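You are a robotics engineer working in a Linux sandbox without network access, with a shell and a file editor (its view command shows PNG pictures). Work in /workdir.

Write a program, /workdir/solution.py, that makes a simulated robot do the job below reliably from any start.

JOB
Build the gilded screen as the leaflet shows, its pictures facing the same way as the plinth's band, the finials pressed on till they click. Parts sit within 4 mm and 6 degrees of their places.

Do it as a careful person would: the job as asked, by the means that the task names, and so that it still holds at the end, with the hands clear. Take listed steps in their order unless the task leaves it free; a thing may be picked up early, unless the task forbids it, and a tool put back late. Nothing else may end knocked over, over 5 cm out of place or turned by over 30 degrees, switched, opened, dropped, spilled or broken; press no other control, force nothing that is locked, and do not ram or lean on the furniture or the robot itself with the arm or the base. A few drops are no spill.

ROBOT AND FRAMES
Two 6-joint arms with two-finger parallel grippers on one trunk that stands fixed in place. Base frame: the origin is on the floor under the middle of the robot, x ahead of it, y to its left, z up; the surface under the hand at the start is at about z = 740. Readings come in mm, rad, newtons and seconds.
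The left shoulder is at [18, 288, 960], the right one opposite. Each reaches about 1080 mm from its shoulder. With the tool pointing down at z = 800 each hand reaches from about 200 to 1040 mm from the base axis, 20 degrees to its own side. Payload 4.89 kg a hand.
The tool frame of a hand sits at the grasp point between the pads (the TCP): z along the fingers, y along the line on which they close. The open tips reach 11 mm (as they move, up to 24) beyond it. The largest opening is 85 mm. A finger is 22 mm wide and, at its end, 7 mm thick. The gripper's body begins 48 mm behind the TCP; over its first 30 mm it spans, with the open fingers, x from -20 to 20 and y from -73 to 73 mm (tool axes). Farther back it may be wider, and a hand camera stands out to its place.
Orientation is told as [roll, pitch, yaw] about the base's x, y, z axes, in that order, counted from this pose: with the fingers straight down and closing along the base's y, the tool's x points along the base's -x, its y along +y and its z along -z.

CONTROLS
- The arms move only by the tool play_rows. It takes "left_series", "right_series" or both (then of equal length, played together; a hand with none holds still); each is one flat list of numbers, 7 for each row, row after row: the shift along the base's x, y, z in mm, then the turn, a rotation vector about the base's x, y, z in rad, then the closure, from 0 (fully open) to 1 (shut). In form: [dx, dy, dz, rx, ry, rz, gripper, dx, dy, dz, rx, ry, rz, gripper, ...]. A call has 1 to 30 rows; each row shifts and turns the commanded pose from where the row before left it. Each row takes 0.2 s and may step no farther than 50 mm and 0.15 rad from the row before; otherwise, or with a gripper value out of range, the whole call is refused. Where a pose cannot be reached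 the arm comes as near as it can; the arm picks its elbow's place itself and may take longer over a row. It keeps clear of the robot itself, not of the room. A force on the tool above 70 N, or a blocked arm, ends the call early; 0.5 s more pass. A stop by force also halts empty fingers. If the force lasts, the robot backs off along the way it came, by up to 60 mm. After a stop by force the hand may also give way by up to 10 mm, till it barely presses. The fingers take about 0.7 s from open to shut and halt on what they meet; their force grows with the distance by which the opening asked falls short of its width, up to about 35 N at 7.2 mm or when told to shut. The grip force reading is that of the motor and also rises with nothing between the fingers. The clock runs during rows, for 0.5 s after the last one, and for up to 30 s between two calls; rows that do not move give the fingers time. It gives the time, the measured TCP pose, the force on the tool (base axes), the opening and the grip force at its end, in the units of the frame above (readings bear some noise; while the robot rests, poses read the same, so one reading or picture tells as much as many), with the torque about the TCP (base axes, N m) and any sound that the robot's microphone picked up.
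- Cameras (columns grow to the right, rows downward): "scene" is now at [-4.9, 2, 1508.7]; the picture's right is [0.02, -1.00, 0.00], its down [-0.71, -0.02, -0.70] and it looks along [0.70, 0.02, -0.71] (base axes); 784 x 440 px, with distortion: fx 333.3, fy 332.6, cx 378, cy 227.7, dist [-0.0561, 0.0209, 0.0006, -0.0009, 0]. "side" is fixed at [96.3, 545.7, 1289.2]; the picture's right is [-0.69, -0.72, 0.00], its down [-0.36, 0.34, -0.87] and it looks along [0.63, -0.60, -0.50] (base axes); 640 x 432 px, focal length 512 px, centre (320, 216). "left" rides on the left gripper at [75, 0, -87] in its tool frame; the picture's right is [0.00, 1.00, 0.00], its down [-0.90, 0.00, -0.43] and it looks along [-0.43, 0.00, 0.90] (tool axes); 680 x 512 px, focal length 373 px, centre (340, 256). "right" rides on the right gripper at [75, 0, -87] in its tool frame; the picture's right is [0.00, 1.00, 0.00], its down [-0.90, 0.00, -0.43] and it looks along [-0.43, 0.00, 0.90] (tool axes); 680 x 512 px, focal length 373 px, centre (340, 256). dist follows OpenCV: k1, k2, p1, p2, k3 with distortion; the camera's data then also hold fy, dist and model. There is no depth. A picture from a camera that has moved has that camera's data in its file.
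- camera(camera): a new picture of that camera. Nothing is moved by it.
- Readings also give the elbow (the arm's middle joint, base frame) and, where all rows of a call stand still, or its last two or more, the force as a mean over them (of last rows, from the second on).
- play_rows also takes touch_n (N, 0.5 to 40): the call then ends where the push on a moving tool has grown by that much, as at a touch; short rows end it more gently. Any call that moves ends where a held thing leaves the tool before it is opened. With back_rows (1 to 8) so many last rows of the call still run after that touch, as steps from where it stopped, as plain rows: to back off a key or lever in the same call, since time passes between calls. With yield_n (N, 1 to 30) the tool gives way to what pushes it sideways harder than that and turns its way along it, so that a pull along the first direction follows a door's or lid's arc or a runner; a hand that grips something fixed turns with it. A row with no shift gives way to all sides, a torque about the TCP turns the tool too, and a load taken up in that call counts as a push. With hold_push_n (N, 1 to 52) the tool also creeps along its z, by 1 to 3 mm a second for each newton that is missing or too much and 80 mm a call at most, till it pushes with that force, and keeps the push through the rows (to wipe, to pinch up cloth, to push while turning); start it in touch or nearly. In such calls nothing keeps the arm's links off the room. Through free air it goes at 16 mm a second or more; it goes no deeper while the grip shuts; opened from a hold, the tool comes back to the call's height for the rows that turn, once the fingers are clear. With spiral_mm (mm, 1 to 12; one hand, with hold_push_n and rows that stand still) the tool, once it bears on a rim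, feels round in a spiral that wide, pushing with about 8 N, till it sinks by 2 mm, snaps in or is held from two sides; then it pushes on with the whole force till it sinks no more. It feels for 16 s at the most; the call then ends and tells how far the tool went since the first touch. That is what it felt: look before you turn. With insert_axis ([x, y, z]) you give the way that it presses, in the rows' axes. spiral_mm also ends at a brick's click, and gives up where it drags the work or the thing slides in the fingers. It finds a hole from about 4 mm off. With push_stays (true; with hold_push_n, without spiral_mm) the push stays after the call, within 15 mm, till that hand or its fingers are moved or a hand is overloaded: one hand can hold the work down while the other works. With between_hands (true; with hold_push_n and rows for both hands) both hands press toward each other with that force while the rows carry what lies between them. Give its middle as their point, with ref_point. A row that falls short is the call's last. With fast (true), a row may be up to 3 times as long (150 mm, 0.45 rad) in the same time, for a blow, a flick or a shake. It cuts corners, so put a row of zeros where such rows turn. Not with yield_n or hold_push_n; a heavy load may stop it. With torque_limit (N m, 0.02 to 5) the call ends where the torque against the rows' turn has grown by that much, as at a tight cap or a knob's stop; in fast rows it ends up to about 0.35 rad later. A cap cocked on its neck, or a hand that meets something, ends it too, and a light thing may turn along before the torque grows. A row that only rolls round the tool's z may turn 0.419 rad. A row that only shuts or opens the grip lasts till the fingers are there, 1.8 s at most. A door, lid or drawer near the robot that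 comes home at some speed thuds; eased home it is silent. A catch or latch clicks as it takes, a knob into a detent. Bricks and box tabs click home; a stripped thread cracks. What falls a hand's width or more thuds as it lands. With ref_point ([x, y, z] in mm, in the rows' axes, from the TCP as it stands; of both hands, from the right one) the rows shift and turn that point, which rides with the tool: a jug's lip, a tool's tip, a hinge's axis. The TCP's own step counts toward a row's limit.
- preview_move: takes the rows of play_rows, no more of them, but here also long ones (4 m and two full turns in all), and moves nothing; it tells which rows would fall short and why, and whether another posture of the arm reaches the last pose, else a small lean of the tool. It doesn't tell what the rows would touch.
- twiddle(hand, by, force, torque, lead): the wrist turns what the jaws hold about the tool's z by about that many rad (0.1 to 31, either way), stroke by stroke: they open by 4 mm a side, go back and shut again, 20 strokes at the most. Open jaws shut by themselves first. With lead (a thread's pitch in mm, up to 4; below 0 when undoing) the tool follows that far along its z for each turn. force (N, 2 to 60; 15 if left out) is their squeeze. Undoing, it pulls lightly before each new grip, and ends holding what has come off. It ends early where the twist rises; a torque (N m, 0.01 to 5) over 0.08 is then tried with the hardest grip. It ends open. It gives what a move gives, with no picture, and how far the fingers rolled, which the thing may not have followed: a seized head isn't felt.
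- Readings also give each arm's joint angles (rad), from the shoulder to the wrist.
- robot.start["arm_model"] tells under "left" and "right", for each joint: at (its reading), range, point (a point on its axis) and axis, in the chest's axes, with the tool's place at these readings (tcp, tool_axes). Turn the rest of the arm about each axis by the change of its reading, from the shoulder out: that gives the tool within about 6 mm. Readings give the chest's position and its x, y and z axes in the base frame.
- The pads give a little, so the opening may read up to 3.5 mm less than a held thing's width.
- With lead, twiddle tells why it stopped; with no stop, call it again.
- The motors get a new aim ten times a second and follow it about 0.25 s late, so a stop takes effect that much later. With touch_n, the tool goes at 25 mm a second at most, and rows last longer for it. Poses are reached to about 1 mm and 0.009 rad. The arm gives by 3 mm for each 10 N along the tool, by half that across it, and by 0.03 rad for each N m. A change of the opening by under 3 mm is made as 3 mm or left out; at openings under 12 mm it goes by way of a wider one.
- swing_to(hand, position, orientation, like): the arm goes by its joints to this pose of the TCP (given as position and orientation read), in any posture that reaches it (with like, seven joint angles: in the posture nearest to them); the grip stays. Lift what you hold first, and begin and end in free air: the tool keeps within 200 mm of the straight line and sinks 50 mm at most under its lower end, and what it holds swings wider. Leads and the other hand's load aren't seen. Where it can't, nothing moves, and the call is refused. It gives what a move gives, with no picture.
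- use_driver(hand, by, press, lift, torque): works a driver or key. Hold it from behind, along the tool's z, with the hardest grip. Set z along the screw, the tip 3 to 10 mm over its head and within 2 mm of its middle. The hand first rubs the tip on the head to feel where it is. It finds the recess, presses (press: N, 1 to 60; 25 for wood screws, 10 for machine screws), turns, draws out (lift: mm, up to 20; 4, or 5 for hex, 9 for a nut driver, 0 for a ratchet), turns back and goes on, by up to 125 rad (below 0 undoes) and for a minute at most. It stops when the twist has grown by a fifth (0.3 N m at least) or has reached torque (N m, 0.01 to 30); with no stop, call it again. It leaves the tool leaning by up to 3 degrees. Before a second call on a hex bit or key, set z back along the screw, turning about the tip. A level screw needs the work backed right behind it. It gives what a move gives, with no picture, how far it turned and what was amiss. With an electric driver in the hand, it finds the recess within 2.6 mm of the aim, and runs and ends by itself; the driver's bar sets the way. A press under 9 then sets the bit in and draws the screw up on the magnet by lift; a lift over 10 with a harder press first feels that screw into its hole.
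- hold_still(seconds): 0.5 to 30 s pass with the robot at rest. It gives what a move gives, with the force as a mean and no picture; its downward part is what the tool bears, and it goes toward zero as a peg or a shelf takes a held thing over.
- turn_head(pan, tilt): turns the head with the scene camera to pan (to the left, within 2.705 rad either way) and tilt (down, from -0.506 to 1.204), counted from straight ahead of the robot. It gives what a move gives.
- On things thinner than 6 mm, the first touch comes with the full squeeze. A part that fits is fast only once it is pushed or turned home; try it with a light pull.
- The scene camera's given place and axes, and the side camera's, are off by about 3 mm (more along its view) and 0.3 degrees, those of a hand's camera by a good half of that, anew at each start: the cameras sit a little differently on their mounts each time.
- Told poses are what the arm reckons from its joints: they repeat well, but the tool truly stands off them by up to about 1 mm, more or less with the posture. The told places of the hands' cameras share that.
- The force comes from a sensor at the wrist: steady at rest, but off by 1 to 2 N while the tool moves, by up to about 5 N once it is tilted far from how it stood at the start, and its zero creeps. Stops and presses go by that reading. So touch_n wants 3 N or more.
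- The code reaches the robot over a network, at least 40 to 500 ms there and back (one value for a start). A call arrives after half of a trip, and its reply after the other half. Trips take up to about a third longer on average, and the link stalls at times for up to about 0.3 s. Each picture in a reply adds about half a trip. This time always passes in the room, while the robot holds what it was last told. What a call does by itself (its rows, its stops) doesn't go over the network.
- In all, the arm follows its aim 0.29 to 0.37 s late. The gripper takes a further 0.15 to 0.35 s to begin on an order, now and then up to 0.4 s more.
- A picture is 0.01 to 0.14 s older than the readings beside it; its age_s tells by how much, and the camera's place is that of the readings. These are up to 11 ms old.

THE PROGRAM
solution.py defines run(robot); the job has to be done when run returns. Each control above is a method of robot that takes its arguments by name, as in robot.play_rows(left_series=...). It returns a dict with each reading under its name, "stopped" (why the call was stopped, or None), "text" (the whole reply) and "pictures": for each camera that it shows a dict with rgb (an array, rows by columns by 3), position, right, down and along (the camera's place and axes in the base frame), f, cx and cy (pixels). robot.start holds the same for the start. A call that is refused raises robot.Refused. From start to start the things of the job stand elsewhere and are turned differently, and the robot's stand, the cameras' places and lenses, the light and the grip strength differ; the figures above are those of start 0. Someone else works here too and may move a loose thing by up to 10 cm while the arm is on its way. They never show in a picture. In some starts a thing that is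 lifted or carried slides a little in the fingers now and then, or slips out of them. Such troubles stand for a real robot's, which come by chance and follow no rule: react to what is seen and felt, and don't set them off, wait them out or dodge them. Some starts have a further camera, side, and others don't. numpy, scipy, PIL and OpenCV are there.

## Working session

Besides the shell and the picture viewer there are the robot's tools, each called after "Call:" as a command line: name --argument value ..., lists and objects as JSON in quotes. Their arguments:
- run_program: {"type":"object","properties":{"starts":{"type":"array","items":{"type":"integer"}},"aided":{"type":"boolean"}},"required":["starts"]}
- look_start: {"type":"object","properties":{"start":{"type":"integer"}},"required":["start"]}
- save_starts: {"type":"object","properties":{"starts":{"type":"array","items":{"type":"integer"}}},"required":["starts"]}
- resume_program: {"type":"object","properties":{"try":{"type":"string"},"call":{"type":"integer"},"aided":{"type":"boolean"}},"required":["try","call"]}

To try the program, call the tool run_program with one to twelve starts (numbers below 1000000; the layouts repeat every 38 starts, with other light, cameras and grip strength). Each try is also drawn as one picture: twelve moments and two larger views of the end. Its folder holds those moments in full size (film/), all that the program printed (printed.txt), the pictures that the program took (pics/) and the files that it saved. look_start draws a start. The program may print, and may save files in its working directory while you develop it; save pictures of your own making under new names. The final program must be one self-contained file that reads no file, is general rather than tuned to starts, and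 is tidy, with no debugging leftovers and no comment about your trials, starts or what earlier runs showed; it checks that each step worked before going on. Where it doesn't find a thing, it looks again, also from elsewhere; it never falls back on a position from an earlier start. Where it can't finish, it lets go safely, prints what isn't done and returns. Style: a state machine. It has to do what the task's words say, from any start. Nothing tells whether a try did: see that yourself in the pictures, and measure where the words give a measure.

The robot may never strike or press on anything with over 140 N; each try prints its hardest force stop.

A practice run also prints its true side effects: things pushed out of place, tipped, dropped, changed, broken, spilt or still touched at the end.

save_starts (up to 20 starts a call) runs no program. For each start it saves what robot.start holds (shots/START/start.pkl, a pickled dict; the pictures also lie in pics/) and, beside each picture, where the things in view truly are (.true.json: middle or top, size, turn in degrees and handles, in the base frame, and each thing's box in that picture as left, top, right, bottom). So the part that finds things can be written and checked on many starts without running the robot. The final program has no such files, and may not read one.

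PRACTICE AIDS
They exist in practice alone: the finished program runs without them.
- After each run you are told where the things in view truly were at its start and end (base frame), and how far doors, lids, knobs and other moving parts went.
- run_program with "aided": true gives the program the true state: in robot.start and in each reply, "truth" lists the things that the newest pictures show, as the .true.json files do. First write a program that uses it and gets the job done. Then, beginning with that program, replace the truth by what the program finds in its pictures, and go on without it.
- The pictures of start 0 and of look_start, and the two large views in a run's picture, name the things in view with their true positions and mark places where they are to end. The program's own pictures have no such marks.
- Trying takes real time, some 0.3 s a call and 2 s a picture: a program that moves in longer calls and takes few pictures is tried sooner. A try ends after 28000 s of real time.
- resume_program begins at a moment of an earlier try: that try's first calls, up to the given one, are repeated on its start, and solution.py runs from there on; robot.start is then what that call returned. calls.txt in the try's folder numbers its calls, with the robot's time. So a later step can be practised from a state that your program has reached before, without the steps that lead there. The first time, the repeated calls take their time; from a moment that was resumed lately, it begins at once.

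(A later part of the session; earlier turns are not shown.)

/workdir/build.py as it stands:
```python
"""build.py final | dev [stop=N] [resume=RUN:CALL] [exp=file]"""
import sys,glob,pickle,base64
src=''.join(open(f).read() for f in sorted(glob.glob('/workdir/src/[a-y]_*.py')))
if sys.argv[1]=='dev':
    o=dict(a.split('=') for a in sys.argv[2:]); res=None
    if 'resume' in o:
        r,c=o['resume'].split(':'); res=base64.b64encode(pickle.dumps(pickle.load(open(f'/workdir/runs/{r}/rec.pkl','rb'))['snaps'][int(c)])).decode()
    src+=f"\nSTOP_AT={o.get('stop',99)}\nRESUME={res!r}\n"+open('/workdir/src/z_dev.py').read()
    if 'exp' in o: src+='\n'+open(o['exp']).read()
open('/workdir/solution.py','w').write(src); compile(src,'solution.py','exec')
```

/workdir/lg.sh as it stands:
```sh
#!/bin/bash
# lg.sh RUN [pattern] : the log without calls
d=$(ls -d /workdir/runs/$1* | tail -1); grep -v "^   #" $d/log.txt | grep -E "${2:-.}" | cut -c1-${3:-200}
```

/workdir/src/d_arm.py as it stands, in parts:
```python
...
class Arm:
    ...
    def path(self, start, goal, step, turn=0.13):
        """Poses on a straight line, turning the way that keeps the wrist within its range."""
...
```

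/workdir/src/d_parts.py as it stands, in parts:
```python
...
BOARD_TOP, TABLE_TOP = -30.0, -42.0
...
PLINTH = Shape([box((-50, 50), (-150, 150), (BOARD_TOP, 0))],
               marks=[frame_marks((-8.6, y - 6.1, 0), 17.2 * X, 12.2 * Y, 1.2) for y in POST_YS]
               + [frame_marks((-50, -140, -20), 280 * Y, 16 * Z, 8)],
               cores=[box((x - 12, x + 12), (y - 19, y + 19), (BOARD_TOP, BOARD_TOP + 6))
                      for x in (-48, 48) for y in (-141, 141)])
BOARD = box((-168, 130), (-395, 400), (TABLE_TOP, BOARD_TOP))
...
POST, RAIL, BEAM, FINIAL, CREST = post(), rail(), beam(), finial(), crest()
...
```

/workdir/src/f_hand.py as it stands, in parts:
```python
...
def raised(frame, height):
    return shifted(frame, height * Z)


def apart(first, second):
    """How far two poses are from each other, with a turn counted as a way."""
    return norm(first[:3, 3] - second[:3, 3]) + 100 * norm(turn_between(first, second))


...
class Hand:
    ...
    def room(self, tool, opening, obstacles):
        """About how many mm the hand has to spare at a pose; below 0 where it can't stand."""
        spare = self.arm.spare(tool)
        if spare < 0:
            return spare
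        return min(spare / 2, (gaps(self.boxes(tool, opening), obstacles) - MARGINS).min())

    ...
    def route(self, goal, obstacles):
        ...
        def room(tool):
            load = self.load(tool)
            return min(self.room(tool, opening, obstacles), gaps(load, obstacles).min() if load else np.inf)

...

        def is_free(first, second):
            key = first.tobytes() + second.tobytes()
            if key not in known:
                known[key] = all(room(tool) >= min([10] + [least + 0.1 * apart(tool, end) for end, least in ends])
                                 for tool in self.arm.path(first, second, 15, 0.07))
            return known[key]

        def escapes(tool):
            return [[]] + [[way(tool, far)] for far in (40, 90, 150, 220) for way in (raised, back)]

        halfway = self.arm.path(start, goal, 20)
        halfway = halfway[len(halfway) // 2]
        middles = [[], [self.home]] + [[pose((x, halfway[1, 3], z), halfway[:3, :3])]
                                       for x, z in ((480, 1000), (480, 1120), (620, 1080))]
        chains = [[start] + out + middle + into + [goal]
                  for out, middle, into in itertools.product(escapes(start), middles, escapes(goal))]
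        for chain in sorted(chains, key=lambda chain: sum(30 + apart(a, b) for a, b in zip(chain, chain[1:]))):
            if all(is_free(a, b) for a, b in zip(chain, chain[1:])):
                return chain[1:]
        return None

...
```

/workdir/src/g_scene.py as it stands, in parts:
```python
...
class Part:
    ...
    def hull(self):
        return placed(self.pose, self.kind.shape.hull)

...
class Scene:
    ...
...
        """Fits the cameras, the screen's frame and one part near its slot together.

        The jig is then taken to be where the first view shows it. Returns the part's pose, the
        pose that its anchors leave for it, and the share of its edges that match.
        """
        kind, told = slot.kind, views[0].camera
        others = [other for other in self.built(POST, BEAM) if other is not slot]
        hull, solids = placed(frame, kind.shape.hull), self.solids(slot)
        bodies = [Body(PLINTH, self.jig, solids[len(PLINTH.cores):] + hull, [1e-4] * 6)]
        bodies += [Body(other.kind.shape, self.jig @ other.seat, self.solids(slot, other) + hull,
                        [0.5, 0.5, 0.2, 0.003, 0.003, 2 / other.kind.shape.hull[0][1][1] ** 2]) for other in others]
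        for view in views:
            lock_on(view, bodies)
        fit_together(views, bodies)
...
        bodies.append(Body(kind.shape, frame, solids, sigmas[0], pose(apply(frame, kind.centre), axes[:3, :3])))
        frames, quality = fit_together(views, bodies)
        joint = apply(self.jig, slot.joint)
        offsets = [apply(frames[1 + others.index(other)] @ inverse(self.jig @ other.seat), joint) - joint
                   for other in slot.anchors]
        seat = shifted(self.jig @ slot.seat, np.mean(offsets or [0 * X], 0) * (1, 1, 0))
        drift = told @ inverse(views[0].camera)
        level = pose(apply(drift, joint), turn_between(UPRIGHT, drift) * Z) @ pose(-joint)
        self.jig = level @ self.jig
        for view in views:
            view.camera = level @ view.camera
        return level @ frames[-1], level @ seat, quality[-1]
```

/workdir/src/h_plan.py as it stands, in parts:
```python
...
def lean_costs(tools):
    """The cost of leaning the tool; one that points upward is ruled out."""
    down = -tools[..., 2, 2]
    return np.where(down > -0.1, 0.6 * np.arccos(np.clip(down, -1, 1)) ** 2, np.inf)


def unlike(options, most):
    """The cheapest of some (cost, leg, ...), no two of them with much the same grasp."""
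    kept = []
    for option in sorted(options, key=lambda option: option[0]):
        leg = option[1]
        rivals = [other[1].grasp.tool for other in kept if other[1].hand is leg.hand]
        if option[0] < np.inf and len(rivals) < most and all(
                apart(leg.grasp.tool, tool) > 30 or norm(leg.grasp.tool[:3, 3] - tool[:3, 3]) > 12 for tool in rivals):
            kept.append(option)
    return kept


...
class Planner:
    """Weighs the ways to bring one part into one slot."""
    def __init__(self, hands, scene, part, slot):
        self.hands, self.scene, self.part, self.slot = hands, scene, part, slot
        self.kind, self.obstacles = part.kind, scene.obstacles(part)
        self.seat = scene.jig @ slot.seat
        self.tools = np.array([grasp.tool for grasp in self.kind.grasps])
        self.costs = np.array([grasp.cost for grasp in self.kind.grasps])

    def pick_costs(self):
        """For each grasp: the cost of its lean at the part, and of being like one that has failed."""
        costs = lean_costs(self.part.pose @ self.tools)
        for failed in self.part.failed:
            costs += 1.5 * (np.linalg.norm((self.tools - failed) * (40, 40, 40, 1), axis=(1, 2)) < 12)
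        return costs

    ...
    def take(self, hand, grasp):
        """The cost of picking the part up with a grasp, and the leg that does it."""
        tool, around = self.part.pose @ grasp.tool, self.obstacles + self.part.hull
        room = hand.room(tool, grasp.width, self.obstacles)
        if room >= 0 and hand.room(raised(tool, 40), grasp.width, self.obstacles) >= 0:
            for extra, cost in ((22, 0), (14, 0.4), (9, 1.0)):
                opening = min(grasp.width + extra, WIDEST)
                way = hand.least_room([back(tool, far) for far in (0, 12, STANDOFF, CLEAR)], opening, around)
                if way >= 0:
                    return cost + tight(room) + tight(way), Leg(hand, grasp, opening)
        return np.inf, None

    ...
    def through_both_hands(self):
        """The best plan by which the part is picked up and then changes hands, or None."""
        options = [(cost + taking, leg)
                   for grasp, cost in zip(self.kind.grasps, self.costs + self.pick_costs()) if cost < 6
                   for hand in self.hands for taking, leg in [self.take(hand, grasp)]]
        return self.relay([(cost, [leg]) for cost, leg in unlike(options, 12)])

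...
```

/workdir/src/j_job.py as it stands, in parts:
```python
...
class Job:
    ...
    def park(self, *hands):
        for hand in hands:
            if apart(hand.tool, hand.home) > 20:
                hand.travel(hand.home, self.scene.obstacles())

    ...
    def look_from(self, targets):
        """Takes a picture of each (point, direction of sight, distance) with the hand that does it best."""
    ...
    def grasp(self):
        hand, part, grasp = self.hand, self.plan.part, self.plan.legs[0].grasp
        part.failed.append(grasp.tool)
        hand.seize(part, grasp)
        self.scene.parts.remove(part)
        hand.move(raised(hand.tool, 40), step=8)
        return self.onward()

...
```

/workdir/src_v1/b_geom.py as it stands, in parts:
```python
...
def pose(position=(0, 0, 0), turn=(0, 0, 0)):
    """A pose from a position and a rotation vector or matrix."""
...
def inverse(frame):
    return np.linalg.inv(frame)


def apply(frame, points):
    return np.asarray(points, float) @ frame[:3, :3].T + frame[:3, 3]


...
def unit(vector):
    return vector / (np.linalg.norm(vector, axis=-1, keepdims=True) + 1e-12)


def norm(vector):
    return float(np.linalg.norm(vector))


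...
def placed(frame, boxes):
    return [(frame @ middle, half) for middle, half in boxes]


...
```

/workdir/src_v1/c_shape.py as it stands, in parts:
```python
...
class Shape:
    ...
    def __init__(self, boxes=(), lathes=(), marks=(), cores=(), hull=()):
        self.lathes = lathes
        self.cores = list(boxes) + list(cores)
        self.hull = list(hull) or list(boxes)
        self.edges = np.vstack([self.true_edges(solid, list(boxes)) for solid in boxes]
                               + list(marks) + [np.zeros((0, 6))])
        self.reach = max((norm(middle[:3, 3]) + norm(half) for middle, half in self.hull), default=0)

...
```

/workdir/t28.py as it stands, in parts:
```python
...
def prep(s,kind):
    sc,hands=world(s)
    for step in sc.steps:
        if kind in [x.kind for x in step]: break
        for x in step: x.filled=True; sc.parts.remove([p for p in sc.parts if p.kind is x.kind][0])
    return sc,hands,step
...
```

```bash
                    + 2 * (sight[2] + 0.5) ** 2)

        _, tool = hand.other.viewpoint(joint + 5 * Z, max(200, 1.9 * slot.kind.radius), scene.obstacles() + swept,
                                       cost, hand.other.home)
        if tool is not None:
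            hand.other.asked = WIDEST
            hand.other.travel(tool, scene.obstacles())

    def views_of_slot(self):
        joint = apply(self.scene.jig, self.plan.slot.joint)
        return [hand.look() for hand in (self.hand, self.hand.other) if norm(hand.tool[:3, 3] - joint) < 300]

    def align(self):
        hand, slot = self.hand, self.plan.slot
        kind = slot.kind
        foot = (0, 0, corners(kind.shape.hull)[:, 2].min())
        for _ in range(6):
            views = self.views_of_slot()
            held, self.seat, quality = self.scene.measure(
                views, slot, hand.tool @ hand.grip, [kind.slack(1), kind.slack(3)], hand.tool)
            if quality < 0.4:
                raise Trouble(f'the {kind.name} is not to be seen in the fingers')
            held = hand.regrip(held)
            if self.has_slid():
                return State.REPLAN
            goal = self.tool_at(kind.stroke + 4)
            miss = kind.moved(goal @ hand.grip, held)
            hand.aim(goal, apply(hand.grip, foot))
            if miss < 2.5:
                return State.INSERT
        raise Trouble(f'the {kind.name} could not be lined up')

    def insert(self):
        hand, kind, sink = self.hand, self.plan.slot.kind, self.plan.sink
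        self.link.heard.clear()
        if hand.feel(raised(hand.tool, -10), 5, step=1) > 1.5:
            raise Trouble(f'the {kind.name} did not go in')
        if kind.stroke > sink + 20:
            hand.feel(self.tool_at(sink + 5), 8)
        low = self.tool_at(sink)[2, 3]
        hand.feel(raised(hand.tool, low - hand.tool[2, 3] - (0 if sink else 5)), 5, step=1)
        if hand.tool[2, 3] > low + (6 if kind is FINIAL else 4.5):
            raise Trouble(f'the {kind.name} stuck on its way down')
        return State.SNAP if kind is FINIAL else State.RELEASE

    def snap(self):
        for force in (20, 30):
            if not self.link.clicked():
                self.hand.feel(raised(self.hand.tool, -14), force, step=1)
        return State.RELEASE

    def release(self):
        self.plan.slot.filled = True
        self.hand.let_go(self.plan.legs[0].grasp.width)
        return State.CHECK

    def check(self):
        scene, slot, part = self.scene, self.plan.slot, self.plan.part
        kind, views = slot.kind, self.views_of_slot()
        found, self.seat, quality = scene.measure(
            views, slot, self.seat @ self.plan.twin,
            [[1, 1, 3, 0.02, 0.02, 0.02], [1, 1, kind.stroke / 2, 0.02, 0.02, 0.02]])
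        offset = apply(found, kind.centre) - apply(self.seat @ self.plan.twin, kind.centre)
        if quality < 0.4 or paint_share(kind, found, views, scene.solids(slot)) < 0.4:
            slot.filled = False
            return self.lose(self.seat[:3, 3])
        part.pose = found
        upright = angle_between(found[:3, 2], self.plan.twin[:3, 2]) < np.radians(6)
        if norm(offset[:2]) < 4 and upright:
            if offset[2] < 3.5 and (kind is not FINIAL or self.link.clicked()):
                slot.done, self.troubles, self.surveys = True, 0, 0
                self.park(self.hand.other)
                return State.CHOOSE
            if self.presses < 2:
                return State.PRESS
        print(f'The {kind.name} does not sit; taking it again.')
        slot.filled, part.holder = False, []
        scene.parts.append(part)
        self.troubles += 1
        return State.CHOOSE

    def press(self):
        scene, slot, part = self.scene, self.plan.slot, self.plan.part
        self.presses += 1
        top = apply(part.pose, part.kind.centre)
        top[2] = corners(part.hull)[:, 2].max()
        depth = min(part.pose[2, 3] - self.seat[2, 3], 25)
        hand, tool = pressing_pose(self.hands, top, depth, scene.obstacles(slot))
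        self.plan.legs[0].hand, hand.asked = hand, 0
        hand.travel(raised(tool, STANDOFF), scene.obstacles() + part.hull)
        self.post_watcher(hand, raised(tool, -depth))
        hand.feel(raised(tool, -depth - 5), 8, step=2)
        for force in (25, 40) if part.kind is FINIAL else (14,):
            if not self.link.clicked():
                hand.feel(raised(hand.tool, -18), force, step=1)
        hand.move(raised(tool, STANDOFF), step=8)
        hand.open_to(WIDEST)
        return State.CHECK

    # Troubles

    def recover(self):
        if self.scene is None:
            return State.LOCATE if self.troubles < 2 else State.DONE
        if self.plan is None:
            return State.CHOOSE
        hand, slot, part = self.hand, self.plan.slot, self.plan.part
        if not hand.other.part and hand.other.asked == 0:
            hand.other.let_go(WIDEST)
        if part in self.scene.parts:
            hand.let_go(self.plan.legs[0].opening - RELEASE)
            return State.CHOOSE
        self.seat = self.scene.jig @ slot.seat
        held = hand.tool @ hand.grip
        near = norm((apply(held, part.kind.centre) - self.seat[:3, 3])[:2]) < 25
        if not hand.part:
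            hand.let_go(hand.opening if slot.filled else self.plan.legs[0].grasp.width)
            slot.filled = near or slot.filled
            return State.CHECK if slot.filled else self.lose(held[:3, 3])
        if near:
            hand.move(raised(hand.tool, max(self.tool_at(slot.kind.stroke + HOVER)[2, 3] - hand.tool[2, 3], 0)), step=5)
        return State.SET_DOWN if self.troubles % 5 == 0 or self.troubles > MOST_TROUBLES else State.REPLAN

    def set_down(self):
        hand, obstacles = self.hand, self.scene.obstacles()
        for spot, lean, yaw in itertools.product(self.scene.free_spots(), (0, 0.7), np.arange(8) * np.pi / 4):
            turned = facing(spot, np.sin(lean) * X - np.cos(lean) * Z, heading(yaw))
            lowest = corners(hand.load(turned) + placed(turned, finger_boxes(hand.opening)))[:, 2].min()
            tool = raised(turned, spot[2] - lowest + 20)
            if min(hand.room(tool, WIDEST, obstacles), gaps(hand.load(tool), obstacles).min()) > 12:
                hand.travel(tool, obstacles)
                hand.feel(raised(tool, -35), 4, step=2)
                hand.let_go()
                return self.lose(spot)
        raise Trouble('there is no free spot')

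    def finish(self):
        self.park(*self.hands)
        return State.DONE


def run(robot):
    Job(robot).run()
E
python - <<'E'
def sub(p,*pairs):
    s=open(p).read()
    for a,b in zip(pairs[::2],pairs[1::2]):
        assert s.count(a)==1,(p,a,s.count(a)); s=s.replace(a,b)
    open(p,'w').write(s)
sub('src/d_arm.py','''def pad_marks(''','''def gripper_boxes(tool, opening):
    return placed(tool, finger_boxes(opening) + HAND_BOXES)


def pad_marks(''')
sub('src/d_parts.py','''TABLE = box(''','''CLUTTER = [box((-130, 130), (y, 1200), (TABLE_TOP, TABLE_TOP + height)) for y, height in ((465, 55), (495, 115))]
UNSEEN = box((350, 1500), (-1200, 1200), (0, 960))
TABLE = box(''',
'''def pinch(closing, width, anchors, bites, cost=0.0):''','''def pinch(closing, width, anchors, bites, cost=0.0, count=24):''',
'np.arange(24) * np.pi / 12, (1, -1), anchors','np.arange(count) * 2 * np.pi / count, (1, -1), anchors',
'(10, 0, 0.8)])','(10, 0, 0.8)], count=72)',
'''

UPRIGHT, HALF_TURN =''','''
    def slack(self, scale):
        """Bounds on how the part may have slid between the pads, along and about the tool's axes."""
        rocking = 0.06 if self is FINIAL else 0.01
        return np.array([3 * scale, 0.5, 3 * scale, rocking, 0.06 * scale, rocking])

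    def moved(self, first, second):
        """How far the ends of the part have moved between two poses; a finial may have rolled."""
        points = [(0, 0, 0), (0, 0, 35)] if self is FINIAL else corners(self.shape.hull)
        return np.linalg.norm(apply(first, points) - apply(second, points), axis=1).max()


UPRIGHT, HALF_TURN =''',
'        self.filled = False\n','        self.filled = self.done = False\n')
sub('src/f_hand.py','''# The motors' aim moves''','''# How near the two grippers may come to each other.
HAND_GAP = 5.0
# The motors' aim moves''',
'''        self.readings = dict(robot.start)
''','''        self.readings = dict(robot.start)
        self.heard = []
''',
'''        self.readings.update(reply)
        return reply
''','''        self.readings.update(reply)
        self.heard.append(str(reply.get('heard')))
        return reply

    def clicked(self):
        return any('snap' in sound or 'click' in sound for sound in self.heard)
''',
'placed(tool, finger_boxes(opening) + HAND_BOXES) + self.arm','gripper_boxes(tool, opening) + self.arm',
'''    def picture(self):
        return self.link.call('camera', camera=self.side)['pictures'][self.side]

    def look(self):
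''','''    def least_room(self, tools, opening, obstacles):
        least = np.inf
        for tool in tools:
            least = min(least, self.room(tool, opening, obstacles))
            if least < 0:
                break
        return least

    def calibrate(self):
        """Finds how the camera sits off its told place, from the open finger pads in its picture."""
        view, pads, tool = View(self.picture()), pad_marks(self.opening), self.tool
        right, down, along = view.told[:3, :3].T
        found = scan(pads, [tool], lattice((right, 6, 0.5), (down, 6, 0.5), (along, 9, 1)), [view], 0.27)[0][1]
        rough = pose(view.told[:3, :3].T @ (tool[:3, 3] - found[:3, 3]))
        change, _ = adjust([(view, pads, (), lambda x: inverse(view.told @ rough @ nudge(x)) @ tool)],
                           [3, 3, 3, 0.002, 0.002, 0.002], (3, 3, 2, 2, 1.5, 1.5))
        self.correction = rough @ nudge(change)

    def picture(self):
        return self.link.call('camera', camera=self.side)['pictures'][self.side]

    def look(self):
''',
'''                raise Trouble(f'the {self.part.kind.name} slipped out of the {self.side} hand')''',
'''                name, self.part = self.part.kind.name, None
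                raise Trouble(f'the {name} slipped out of the {self.side} hand')''',
'''    def route(self''','''    def seize(self, part, grasp):
        """Moves in on a part by touch and shuts the fingers on it."""
        tool = part.pose @ grasp.tool
        self.move(back(tool, STANDOFF), step=8)
        if self.feel(tool, 5, step=3) > 2.5:
            raise Trouble(f'the fingers met something beside the {part.kind.name}')
        self.open_to(0)
        if abs(self.opening - grasp.width) > 3.5:
            raise Trouble(f'the fingers closed to {self.opening:.0f} mm instead of {grasp.width:.0f} mm')
        self.part, self.grip = part, inverse(grasp.tool)

    def regrip(self, held):
        """Notes the pose at which the held part is seen; how a finial is rolled doesn't matter."""
        if self.part.kind is FINIAL:
            held = facing(held[:3, 3], held[:3, 2], (self.tool @ self.grip)[:3, 1])
        self.grip = inverse(self.tool) @ held
        return held

    def let_go(self, width=None):
        """Opens a little wider than the part is, and draws back along the fingers."""
        self.part = None
        self.open_to((width or self.opening) + RELEASE)
        self.move(back(self.tool, CLEAR), step=15)

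    def route(self''',
'''# How far from the tool's axis''','''# How far a hand stands back before it takes a part, how far once it is clear, and how much it opens to let go.
STANDOFF, CLEAR, RELEASE = 35.0, 70.0, 9.0
# How far from the tool's axis''')
sub('src/h_plan.py','''STANDOFF = 35.0
HOVER = 12.0
RELEASE = 9.0
CLEAR = 70.0
''','''HOVER = 12.0
''')
sub('src/j_job.py','''        start = self.link.robot.start
        for hand in self.hands:
            hand.calibrate(start['pictures'][hand.side])
        for hand in self.hands:
''','''        for hand in self.hands:
            hand.calibrate()
''')
s=open('src/g_scene.py').read()
a=s.index('def calibrate('); b=s.index('def find_plinth(')
open('src/g_scene.py','w').write(s[:a]+s[b:])
sub('src/g_scene.py','''"""Where a picture from afar may show the plinth, the likeliest place first."""''','''"""Where a picture from afar most likely shows the plinth, and how well it matches there."""''',
'    return sorted(fits, key=lambda fit: -fit[1])\n','    return max(fits, key=lambda fit: fit[1], default=(None, 0))\n',
'''    """A loose part: where it was last seen, in what holder, and how well it matched."""''','''    """A loose part: where it was last seen, in what holder, how well it matched, and the grasps tried."""''',
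'''frame, list(holder), quality
''','''frame, list(holder), quality
        self.failed = []
''',
'''    def solids(self''','''    def next_slots(self):
        """The empty slots of the first step that is not complete."""
        empty = ([slot for slot in step if not slot.filled] for step in self.steps)
        return next(filter(None, empty), [])

    def solids(self''',
'[BOARD, TABLE]) + self.leaflet','[BOARD, TABLE] + CLUTTER) + self.leaflet',
'''    def find_leaflet(''','''    def free_spots(self):
        """Places on the board in front of the plinth, the freest first."""
        points = apply(self.jig, spots((-110, 0, BOARD_TOP), (X, 20, 20), (Y, 320, 40)))
        return points[np.argsort(-distance_to(points, self.solids()))]

    def find_jig(self, views):
        frames = [self.jig @ spin(Z, yaw) for yaw in np.arange(-4, 5) * 0.02]
        solids = self.solids()[len(PLINTH.cores):]
        frame = scan(PLINTH, frames, lattice((X, 24, 2), (Y, 24, 2)), views, 1.6, solids)[0][1]
        frame, quality = refine(PLINTH, frame, views, [3, 3, 3, 1e-4, 1e-4, 0.02], solids)
        if quality < 0.3:
            raise Trouble('the plinth is not where it seemed to be')
        self.jig = frame

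    def board_tint(self, views, default):
        """The colour in which these views show the bare board."""
        board = apply(self.jig, spots((-110, 0, BOARD_TOP), (X, 40, 10), (Y, 380, 10)))
        tints = [tint for view in views for tint in sample(view.tint, view.project(board))[view.sees(board)]]
        return np.median(tints, 0) if len(tints) > 50 else default

    def find_leaflet(''',
'''        """Looks for all missing parts, first as they usually rest and then as they may have fallen."""
''','''        """Forgets parts that have gone; looks for the missing ones as they usually rest, then as fallen."""
        for part in list(self.parts):
            near = best_views(views, part.kind.shape, part.pose, self.solids(part), 3)
            if (len(near) > 1 and np.linalg.norm(ground - part.centre, axis=1).min() < part.kind.radius + 30
                    and not self.follow(part, near, 1.5, 1)):
                self.parts.remove(part)
''',
'''    def measure(self, views, slot, frame, sigma, axes=UPRIGHT):''','''    def measure(self, views, slot, frame, sigmas, axes=UPRIGHT):''',
'''        frame, _ = polish(kind, kind.shape, views[0].camera @ inverse(told) @ frame, views, solids, sigma, axes)
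        bodies.append(Body(kind.shape, frame, solids, sigma, pose''','''        frame = views[0].camera @ inverse(told) @ frame
        frame, _ = best_polish(kind, frame, views, solids, sigmas, axes)
        bodies.append(Body(kind.shape, frame, solids, sigmas[0], pose''',
'''class Body:''','''def best_polish(kind, frame, views, solids, sigmas, axes):
    """Fits a part within narrower and wider bounds; a fit farther off has to match better."""
    fits = [polish(kind, kind.shape, frame, views, solids, sigma, axes) for sigma in sigmas]
    return max(fits, key=lambda fit: fit[1] - min(0.01 * kind.moved(frame, fit[0]), 0.08))


class Body:''')
sub('src/j_job.py','''        fits = [polish(kind, kind.shape, giver.tool @ giver.grip, views, [], kind.slack(far), giver.tool)
                for far in (1, 3)]
        held, quality = max(fits, key=lambda fit: fit[1] - 0.005 * kind.moved(giver.tool @ giver.grip, fit[0]))
''','''        held, quality = best_polish(kind, giver.tool @ giver.grip, views, [], [kind.slack(1), kind.slack(3)],
                                    giver.tool)
''')
sub('src/z_dev.py','for x, y in zip(st, f): x.filled = y','for x, y in zip(st, f): x.filled = x.done = y',
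"if state is State.CHOOSE and job.plan and r is State.APPROACH:","if state in (State.CHOOSE, State.REPLAN) and job.plan and r in (State.APPROACH, State.CARRY, State.HAND_OVER):",
"r['stopped'] or '',","(r['stopped'] or '').replace('the force on the tool changed by as much as was asked', 'touch').split('; the commanded pose')[0],",
"class Stop(","_bp = best_polish\ndef best_polish(*a):\n    r = _bp(*a)\n    if not a[3]: log('  inhand q', r[1], rel(a[1], r[0]))\n    return r\n_ps = paint_share\ndef paint_share(*a):\n    r = _ps(*a)\n    if sys._getframe(1).f_code.co_name in ('check', 'follow'): log('  paint', float(r))\n    return r\n_fp = find_plinth\ndef find_plinth(v):\n    r = _fp(v); log('  plinth', r[1], r[0][:3, 3] if r[0] is not None else ''); return r\nclass Stop(")
s=open('t21.py').read()
a=s.index('def go(s)'); b=s.index("if __name__")
s=s[:a]+'''def go(s):
    sc,hands=world(s); out=f'--- {s} {sc.jig[:2,3].round()}\\n'
    j=Job.__new__(Job); j.hands=hands; j.scene=sc; j.troubles=0; j.surveys=9
    while sc.next_slots():
        t=time.time(); r=j.choose(); best=j.plan
        if not best:
            slot=sc.next_slots()[0]; slot.filled=True; out+=f"{slot.kind.name[:4]}{slot.seat[1,3]:+.0f} NONE {time.time()-t:.0f}s| "; continue
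        slot=best.slot; slot.filled=True; sc.parts.remove(best.part); l=best.legs[0]; a=best.part.pose@l.grasp.tool; b=sc.jig@slot.seat@best.twin@best.legs[-1].grasp.tool
        if len(best.legs)>1 or best.cost>5 or time.time()-t>15: out+=f"{slot.kind.name[:4]}{slot.seat[1,3]:+.0f} {'>'.join(l.hand.side[0]+'%.0f'%l.grasp.width for l in best.legs)} c{best.cost:.1f} {np.degrees(np.arccos(-a[2,2])):.0f}/{np.degrees(np.arccos(-b[2,2])):.0f} s{best.sink} {time.time()-t:.0f}s| "
    return out
'''+s[b:]
open('t21.py','w').write(s)
E
OMP_NUM_THREADS=1 timeout 570 python t21.py 0 2 10 13 20 25 37 1
```

```text
--- 0 [716. -46.]
gree+82 r8 c4.1 1/0 s34 18s| fini+123 l21 c5.1 9/75 s0 1s| multiprocessing.pool.RemoteTraceback: 
"""
Traceback (most recent call last):
  File "/workdir/t21.py", line 13, in go
    t=time.time(); r=j.choose(); best=j.plan
                     ~~~~~~~~^^
  File "/workdir/src/j_job.py", line 154, in choose
    self.plan = self.plan or planner.through_both_hands()
                             ~~~~~~~~~~~~~~~~~~~~~~~~~~^^
  File "/workdir/src/h_plan.py", line 140, in through_both_hands
    return self.relay([(cost, [leg]) for cost, leg in unlike(options, 12)])
                                                      ~~~~~~^^^^^^^^^^^^^
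  File "/workdir/src/h_plan.py", line 25, in unlike
    rivals = [other[1].grasp.tool for other in kept if other[1].hand is leg.hand]
                                                                        ^^^^^^^^
AttributeError: 'NoneType' object has no attribute 'hand'
"""

The above exception was the direct cause of the following exception:

Traceback (most recent call last):
  File "/workdir/t21.py", line 21, in <module>
    for o in Pool(2).imap(go,[int(a) for a in sys.argv[1:]]): print(o)
             ~~~~~~~~~~~~^^^^^^^^^^^^^^^^^^^^^^^^^^^^^^^^^^^
AttributeError: 'NoneType' object has no attribute 'hand'
```

```bash
cd /workdir && cat > sub.py <<'E'
def sub(p,*pairs):
    p='/workdir/src/'+p if '/' not in p else p
    s=open(p).read()
    for a,b in zip(pairs[::2],pairs[1::2]):
        assert s.count(a)==1,(p,a,s.count(a)); s=s.replace(a,b)
    open(p,'w').write(s)
E
python - <<'E'
from sub import sub
sub('h_plan.py',"""    for option in sorted(options, key=lambda option: option[0]):
        leg = option[1]
        rivals = [other[1].grasp.tool for other in kept if other[1].hand is leg.hand]
        if option[0] < np.inf and len(rivals) < most and all(
                apart(leg.grasp.tool, tool) > 30 or norm(leg.grasp.tool[:3, 3] - tool[:3, 3]) > 12 for tool in rivals):
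""","""    for option in sorted((option for option in options if option[0] < np.inf), key=lambda option: option[0]):
        hand, tool = option[1].hand, option[1].grasp.tool
        rivals = [leg.grasp.tool for _, leg, *_ in kept if leg.hand is hand]
        if len(rivals) < most and all(apart(tool, rival) > 30 or norm((tool - rival)[:3, 3]) > 12 for rival in rivals):
""")
E
OMP_NUM_THREADS=1 timeout 570 python t21.py 2 10 13 20 25 37 1 3
```

```text
--- 2 [765.  55.]
gree+82 r8 c5.9 11/10 s38 14s| gree-82 r8 c5.3 1/0 s34 2s| rail+82 NONE 25s| fini+123 NONE 4s| 
--- 10 [765.   4.]
rail+82 l68>r18 c6.5 3/0 s16 8s| fini+123 l21 c7.7 6/90 s0 1s| 
--- 13 [565.   6.]
gree+82 r8 c4.1 9/0 s34 21s| rail+82 l68>r18 c6.7 3/0 s16 11s| fini+123 l21 c5.4 9/90 s0 1s| 
--- 20 [665.   5.]
gree+82 r8 c3.9 2/0 s34 17s| gree-82 l8 c5.5 0/0 s34 3s| rail+82 NONE 0s| fini-41 l21 c5.6 9/75 s0 5s| fini+41 NONE 72s| fini+123 NONE 33s| 
--- 25 [664.   6.]
rail+0 l68>r18 c6.4 9/0 s16 11s| rail+82 l68>r18 c6.4 9/0 s16 10s| 
--- 37 [664.  55.]
gree+82 l8 c5.3 1/0 s34 8s| gree+0 r8 c5.9 1/0 s30 3s| rail+0 r68>l18 c8.7 6/0 s16 10s| fini+41 l21 c5.3 17/60 s0 4s| fini+123 NONE 5s| 
--- 1 [716. -45.]
gree+82 r8 c3.9 1/1 s34 21s| rail+0 l18 c5.1 9/1 s16 2s| rail+82 l18>r68>l18 c14.2 32/1 s16 15s| oliv+0 NONE 0s| fini+41 l21 c5.6 6/90 s0 3s| fini+123 NONE 4s| 
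--- 3 [714. -95.]
gree+82 r8 c4.1 10/0 s34 16s| gree-82 r8 c5.1 1/0 s34 3s| rail-82 r18 c5.3 12/0 s16 4s| rail+0 l68>r18 c8.6 17/0 s16 12s| rail+82 NONE 1s| fini+123 NONE 6s| 
```

```bash
cd /workdir && cat > x3.py <<'E'
_direct = Planner.direct
def direct(self, limit):
    if self.slot.seat[1, 3] == 41: return None
    return _direct(self, limit)
Planner.direct = direct
def experiment(job):
    job.park(*job.hands)
    job.look_from([(apply(job.scene.jig, (0, 0, 140)), unit(np.array(s)), d) for s, d in (((1, 0, -0.4), 300), ((-0.45, -0.5, -0.9), 220), ((-0.45, 0.5, -0.9), 220))])
E
python build.py dev stop=19 resume=011_start0:101 exp=x3.py
```

```text
(no output)
```

Call:
resume_program --try "011_start0" --call 548

```text
start 0: the program ran to its end; ended at 1858 s after 357 calls; force stops 0; side effects: none; picture: runs/013_start0/film.png
truly, at the start (base frame, mm): grooved post middle [794.0, 315.0, 848.0], turned -90.0 degrees; grooved post middle [794.0, 260.0, 848.0], turned -90.0 degrees; grooved post middle [794.0, 205.0, 848.0], turned -90.0 degrees; grooved post middle [794.0, 150.0, 848.0], turned -90.0 degrees; short green panel middle [754.0, -390.0, 776.0], turned -90.0 degrees; gilded rail middle [657.0, 160.0, 760.0], turned -162.0 degrees; short green panel middle [699.0, -290.0, 776.0], turned -90.0 degrees; gilded rail middle [659.0, 238.0, 760.0], turned 178.0 degrees; short green panel middle [699.0, -390.0, 776.0], turned -90.0 degrees; gilded rail middle [728.0, 163.0, 760.0], turned -87.0 degrees; lily panel middle [809.0, -390.0, 792.0], turned -90.0 degrees; olive panel middle [754.0, -290.0, 792.0], turned -90.0 degrees; star panel middle [809.0, -290.0, 792.0], turned -90.0 degrees; top beam middle [568.0,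 -164.0, 761.0], turned -97.0 degrees; sun crest middle [639.0, -390.0, 789.0], turned -90.0 degrees; acorn finial middle [558.0, 330.0, 763.0], turned 111.0 degrees
truly, at the end (base frame, mm): grooved post middle [715.0, -4.0, 852.0], turned -90.0 degrees; grooved post middle [714.0, 78.0, 852.0], turned 90.0 degrees; grooved post middle [715.0, -86.0, 852.0], turned -90.0 degrees; grooved post middle [715.0, -168.0, 852.0], turned 90.0 degrees; short green panel middle [715.0, -127.0, 802.0], turned -90.0 degrees; gilded rail middle [714.0, -46.0, 830.0], turned 90.0 degrees; short green panel middle [714.0, 37.0, 802.0], turned -90.0 degrees; gilded rail middle [715.0, -127.0, 830.0], turned 90.0 degrees; short green panel middle [714.0, -45.0, 802.0], turned -90.0 degrees; gilded rail middle [715.0, 37.0, 830.0], turned -90.0 degrees; lily panel middle [714.0, 37.0, 874.0], turned -90.0 degrees; olive panel middle [715.0, -46.0, 874.0], turned -90.0 degrees; star panel middle [715.0, -127.0, 874.0], turned -90.0 degrees; top beam middle [715.0, -45.0, 921.0], turned -90.0 degrees; sun crest middle [640.0, -390.0, 789.0], turned -90.0 degrees; acorn finial middle [715.0, -168.0, 948.0], turned 160.0 degrees
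built 17 calls 357 t 1857 real 844 APP:fini
```

```bash
cd /workdir && ./lg.sh 013 "plan|follow|paint|measure|inhand|TROU|PRINT|search|SURVEY|SEARCH|PRESS|HAND" 170 | sed 's/ jig .*//' | head -70
```

```text
  plan finial -123.0 cost 3.53 sink 0 from [-155.8 376.6 -19.2] [('left', 20.8, 42.8, [-17.0, 0.0, 20.5], [1.0, -0.0, 0.0])]
  paint 1.0
  follow finial True q 0.79 [0.7 3.6 1.1 -0.6 -1.1 0.3]
  paint 1.0
  follow finial True q 0.74 [-0.2 -0.4 -0.2 -1.4 0.8 -0.2]
  measure 2 q 0.74 off [-1.1 2.1 23.4 -1.9 -0.2] moved [-0.6 -0.5 0.9 0.3 -1.8 -3.9] anchor [0.1 0.1]
  measure 2 q 0.74 off [-0.3 -0.0 16.7 -0.1 -0.4] moved [-0.4 0.5 -0.1 0.1 0.0 -3.9] anchor [-0.0 0.1]
  measure 2 q 0.68 off [-0.4 0.1 1.0 -0.7 -0.9] moved [0.5 -0.2 1.5 0.9 -0.7 0.0] anchor [0.3 0.1]
  paint 1.0
SURVEY call 27 t 1161.9 real 114
  paint 0.83
  follow crest True q 0.6 [-1.4 0.3 -1.5 -0.3 -0.6 -0.2]
  paint 1.0
  follow finial True q 0.72 [0.1 3.4 0.5 -2.0 1.5 -0.0]
  paint 1.0
  follow finial True q 0.69 [0.0 3.5 0.3 -2.6 -2.3 -2.8]
  follow finial False q 0.37 [0.0 0.0 0.0 -0.0 -0.0 0.0]
  search finial False [([-124.0, 250.0, -20.0], 0.72), ([89.0, 136.0, -21.0], 0.69), ([-195.0, 66.0, -32.0], 0.62)] 3s
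  plan finial -41.0 cost 3.7 sink 0 from [-194.5 65.9 -32.0] [('left', 20.8, 42.8, [-17.4, 0.0, 22.7], [0.97, -0.0, -0.26])]
  paint 1.0
  follow finial True q 0.73 [-1.3 -0.8 -2.8 1.0 -0.4 -0.1]
  paint 1.0
  follow finial True q 0.71 [0.1 0.1 0.1 -0.8 -0.5 -0.2]
  measure 2 q 0.63 off [2.3 -0.8 23.3 1.6 0.3] moved [0.4 -0.6 0.8 -0.2 1.4 0.1] anchor [0.0 -0.3]
  measure 2 q 0.61 off [0.6 0.1 15.8 -0.3 -0.3] moved [-0.3 -0.0 -0.0 0.6 0.1 -0.0] anchor [-0.3 -0.0]
  measure 2 q 0.66 off [0.8 0.2 0.9 -1.8 0.3] moved [0.9 -0.0 0.9 -0.3 -1.8 0.0] anchor [-0.3 0.1]
  paint 1.0
SURVEY call 94 t 1312.8 real 272
  paint 0.83
  follow crest True q 0.55 [-0.0 -0.4 0.4 -0.1 0.3 -0.2]
  paint 1.0
  follow finial True q 0.68 [0.2 -0.2 0.0 -0.3 -0.2 0.0]
  paint 1.0
  follow finial True q 0.6 [-0.3 -0.2 -0.2 -0.0 0.6 -0.1]
SURVEY call 133 t 1379.7 real 345
  paint 0.75
  follow crest True q 0.61 [-0.3 -0.8 -0.3 -0.5 0.3 0.5]
  paint 0.95
  follow finial True q 0.67 [0.5 0.4 -0.1 0.6 -0.2 -0.0]
  follow finial False q 0.25 [0.0 0.0 0.0 -0.0 -0.0 -0.0]
  search finial False [([-122.0, 249.0, -22.0], 0.67), ([90.0, 133.0, -22.0], 0.64)] 3s
  plan finial 123.0 cost 6.06 sink 0 from [89.8 132.9 -22.4] [('left', 20.8, 34.8, [-17.8, 0.0, 23.0], [1.0, -0.0, 0.0])]
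  paint 1.0
  follow finial True q 0.74 [-2.3 0.8 -2.8 -0.0 -0.4 2.6]
  TROUBLE no free way for the left hand
  PRINT While trying to come near the part and see where it lies: no free way for the left hand.
  plan finial 123.0 cost 5.44 sink 0 from [89.0 135.9 -20.3] [('left', 20.8, 34.8, [-17.0, 0.0, 20.0], [0.97, -0.0, -0.26])]
  paint 1.0
  follow finial True q 0.71 [-0.8 -1.3 0.7 -0.4 0.0 0.0]
  paint 1.0
  follow finial True q 0.54 [-0.0 0.1 0.1 0.2 0.0 -0.0]
  measure 2 q 0.63 off [3.0 0.1 26.7 -1.3 -0.2] moved [3.2 -0.3 2.9 0.6 -1.3 -0.1] anchor [-0.1 0.2]
  measure 2 q 0.61 off [0.8 -0.1 16.3 -1.4 -1.0] moved [1.0 -0.2 0.5 -0.0 -1.2 -0.0] anchor [-0.2 0.1]
  measure 2 q 0.72 off [0.4 -0.1 0.9 -1.4 0.6] moved [0.2 -0.4 0.7 -0.2 -1.5 -0.1] anchor [-0.1 0.1]
  paint 1.0
SURVEY call 205 t 1586.5 real 595
  paint 0.83
  follow crest True q 0.58 [-0.2 1.0 -0.2 0.2 0.2 -0.3]
  paint 1.0
  follow finial True q 0.74 [0.0 -0.2 0.3 -0.7 0.0 0.0]
SURVEY call 244 t 1643.7 real 647
  paint 0.75
  follow crest True q 0.61 [0.3 -0.8 0.1 -0.3 -0.1 0.1]
  paint 0.95
  follow finial True q 0.66 [0.6 0.5 0.3 0.1 0.4 -0.0]
SURVEY call 280 t 1700.9 real 700
  follow crest False q 0.35 [0.0 0.0 0.0 0.0 0.0 -0.0]
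  follow finial False q 0.23 [0.0 0.0 0.0 0.0 0.0 -0.0]
  search crest False [([-76.0, -344.0, 9.0], 0.51)] 2s
  search finial False [([-123.0, 250.0, -23.0], 0.63)] 2s
```

```bash
cd /workdir && python - <<'E'
from sub import sub
sub('g_scene.py',"        self.jig = level @ self.jig\n","        self.jig = raised(level @ self.jig, -level[2, 3])\n",
"The jig is then taken to be where the first view shows it. Returns","All is then taken to be where the first view shows it. Returns",
"    def free_spots(self):",'''    def settled(self, part):
        """The part's pose, cleared of the few mm by which it seems to float above or sink into its support."""
        points = apply(inverse(self.jig) @ part.pose, part.kind.shape.points)
        floor = np.full(len(points), TABLE_TOP)
        for height, (middle, half) in ((BOARD_TOP, BOARD), (0, PLINTH.hull[0])):
            floor[(np.abs(points - middle[:3, 3]) < half - 2)[:, :2].all(1)] = height
        heights = [height for height in points[:, 2] - floor if abs(height) < 4]
        return part.pose if part.holder else raised(part.pose, -min(heights, default=0))

    def free_spots(self):''')
sub('c_shape.py',"        self.reach = max(","""        self.points = np.vstack([self.edges[:, :3]] + [apply(lathe.frame, lathe.rings[:, :3]) for lathe in lathes])
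        self.reach = max(""")
sub('h_plan.py',"        self.seat = scene.jig @ slot.seat\n","        self.rest, self.seat = scene.settled(part), scene.jig @ slot.seat\n",
"lean_costs(self.part.pose @ self.tools)","lean_costs(self.rest @ self.tools)",
"self.part.pose @ grasp.tool, self.obstacles + self.part.hull","self.rest @ grasp.tool, self.obstacles + placed(self.rest, self.kind.shape.hull)")
sub('f_hand.py',"""        def is_free(first, second):
            key = first.tobytes() + second.tobytes()
            if key not in known:
                known[key] = all(room(tool) >= min([10] + [least + 0.1 * apart(tool, end) for end, least in ends])
                                 for tool in self.arm.path(first, second, 15, 0.07))
            return known[key]
""","""        def is_free(first, second, widening):
            key = first.tobytes(), second.tobytes(), widening
            if key not in known:
                known[key] = all(room(tool) >= min([10] + [least + widening * apart(tool, end) for end, least in ends])
                                 for tool in self.arm.path(first, second, 15, 0.07))
            return known[key]
""","""        for chain in sorted(chains, key=lambda chain: sum(30 + apart(a, b) for a, b in zip(chain, chain[1:]))):
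            if all(is_free(a, b) for a, b in zip(chain, chain[1:])):
""","""        chains.sort(key=lambda chain: sum(30 + apart(a, b) for a, b in zip(chain, chain[1:])))
        for widening, chain in itertools.product((0.1, 0.02, 0), chains):
            if all(is_free(a, b, widening) for a, b in zip(chain, chain[1:])):
""")
E
cat > t31.py <<'E'
from t28 import *
def fin(s):
    sc,hands,step=prep(s,FINIAL); out=f'start {s} {sc.jig[:3,3].round()}\n'
    for p in [p for p in sc.parts if p.kind is FINIAL]:
        loc=inverse(sc.jig)@p.pose; pl=Planner(hands,sc,p,step[2]); t=time.time(); d=pl.direct(12); t1=time.time()
        r=None if d and s else pl.through_both_hands()
        out+=f"  {apply(inverse(sc.jig),p.centre).round()} axis {loc[:3,2].round(2)} settle {pl.rest[2,3]-p.pose[2,3]:.1f} direct {d and round(d.cost,1)} {t1-t:.0f}s relay {r and (round(r.cost,1),[(l.hand.side,l.grasp.width) for l in r.legs])} {time.time()-t1:.0f}s\n"
    return out
if __name__=='__main__':
    from multiprocessing import Pool
    for o in Pool(2).imap(fin,[int(a) for a in sys.argv[1:]]): print(o,end='')
E
OMP_NUM_THREADS=1 timeout 570 python t31.py 0 2 20 37 1 3
```

```text
start 0 [716. -46. 782.]
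  [-160.  378.  -19.] axis [ 0.37 -0.92  0.1 ] settle -0.7 direct 3.6 3s relay None 27s
  [-128.  247.  -19.] axis [ 0.59 -0.79  0.13] settle -0.0 direct 3.3 3s relay None 27s
  [ 85. 133. -20.] axis [ 0.47 -0.87  0.11] settle 0.8 direct 4.5 1s relay None 24s
  [-194.   64.  -32.] axis [ 0.99 -0.09  0.06] settle 0.5 direct 3.6 2s relay None 28s
start 2 [765.  55. 781.]
  [-192.  246.  -32.] axis [ 0.98 -0.12  0.14] settle 0.3 direct 3.4 2s relay None 0s
  [-127.  352.  -20.] axis [-0.65  0.74  0.18] settle 1.5 direct 3.4 2s relay None 0s
  [-126.  129.  -19.] axis [ 0.58 -0.81  0.1 ] settle -0.5 direct 4.1 2s relay None 0s
  [-72. 107. -21.] axis [ 0.2  -0.97  0.16] settle 1.6 direct None 1s relay None 2smultiprocessing.pool.RemoteTraceback: 
"""
Traceback (most recent call last):
  File "/workdir/t31.py", line 3, in fin
    sc,hands,step=prep(s,FINIAL); out=f'start {s} {sc.jig[:3,3].round()}\n'
                  ~~~~^^^^^^^^^^
  File "/workdir/t28.py", line 6, in prep
    for x in step: x.filled=True; sc.parts.remove([p for p in sc.parts if p.kind is x.kind][0])
                                                  ~~~~~~~~~~~~~~~~~~~~~~~~~~~~~~~~~~~~~~~~~^^^
IndexError: list index out of range
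"""

The above exception was the direct cause of the following exception:

Traceback (most recent call last):
  File "/workdir/t31.py", line 11, in <module>
    for o in Pool(2).imap(fin,[int(a) for a in sys.argv[1:]]): print(o,end='')
             ~~~~~~~~~~~~^^^^^^^^^^^^^^^^^^^^^^^^^^^^^^^^^^^^
IndexError: list index out of range
```

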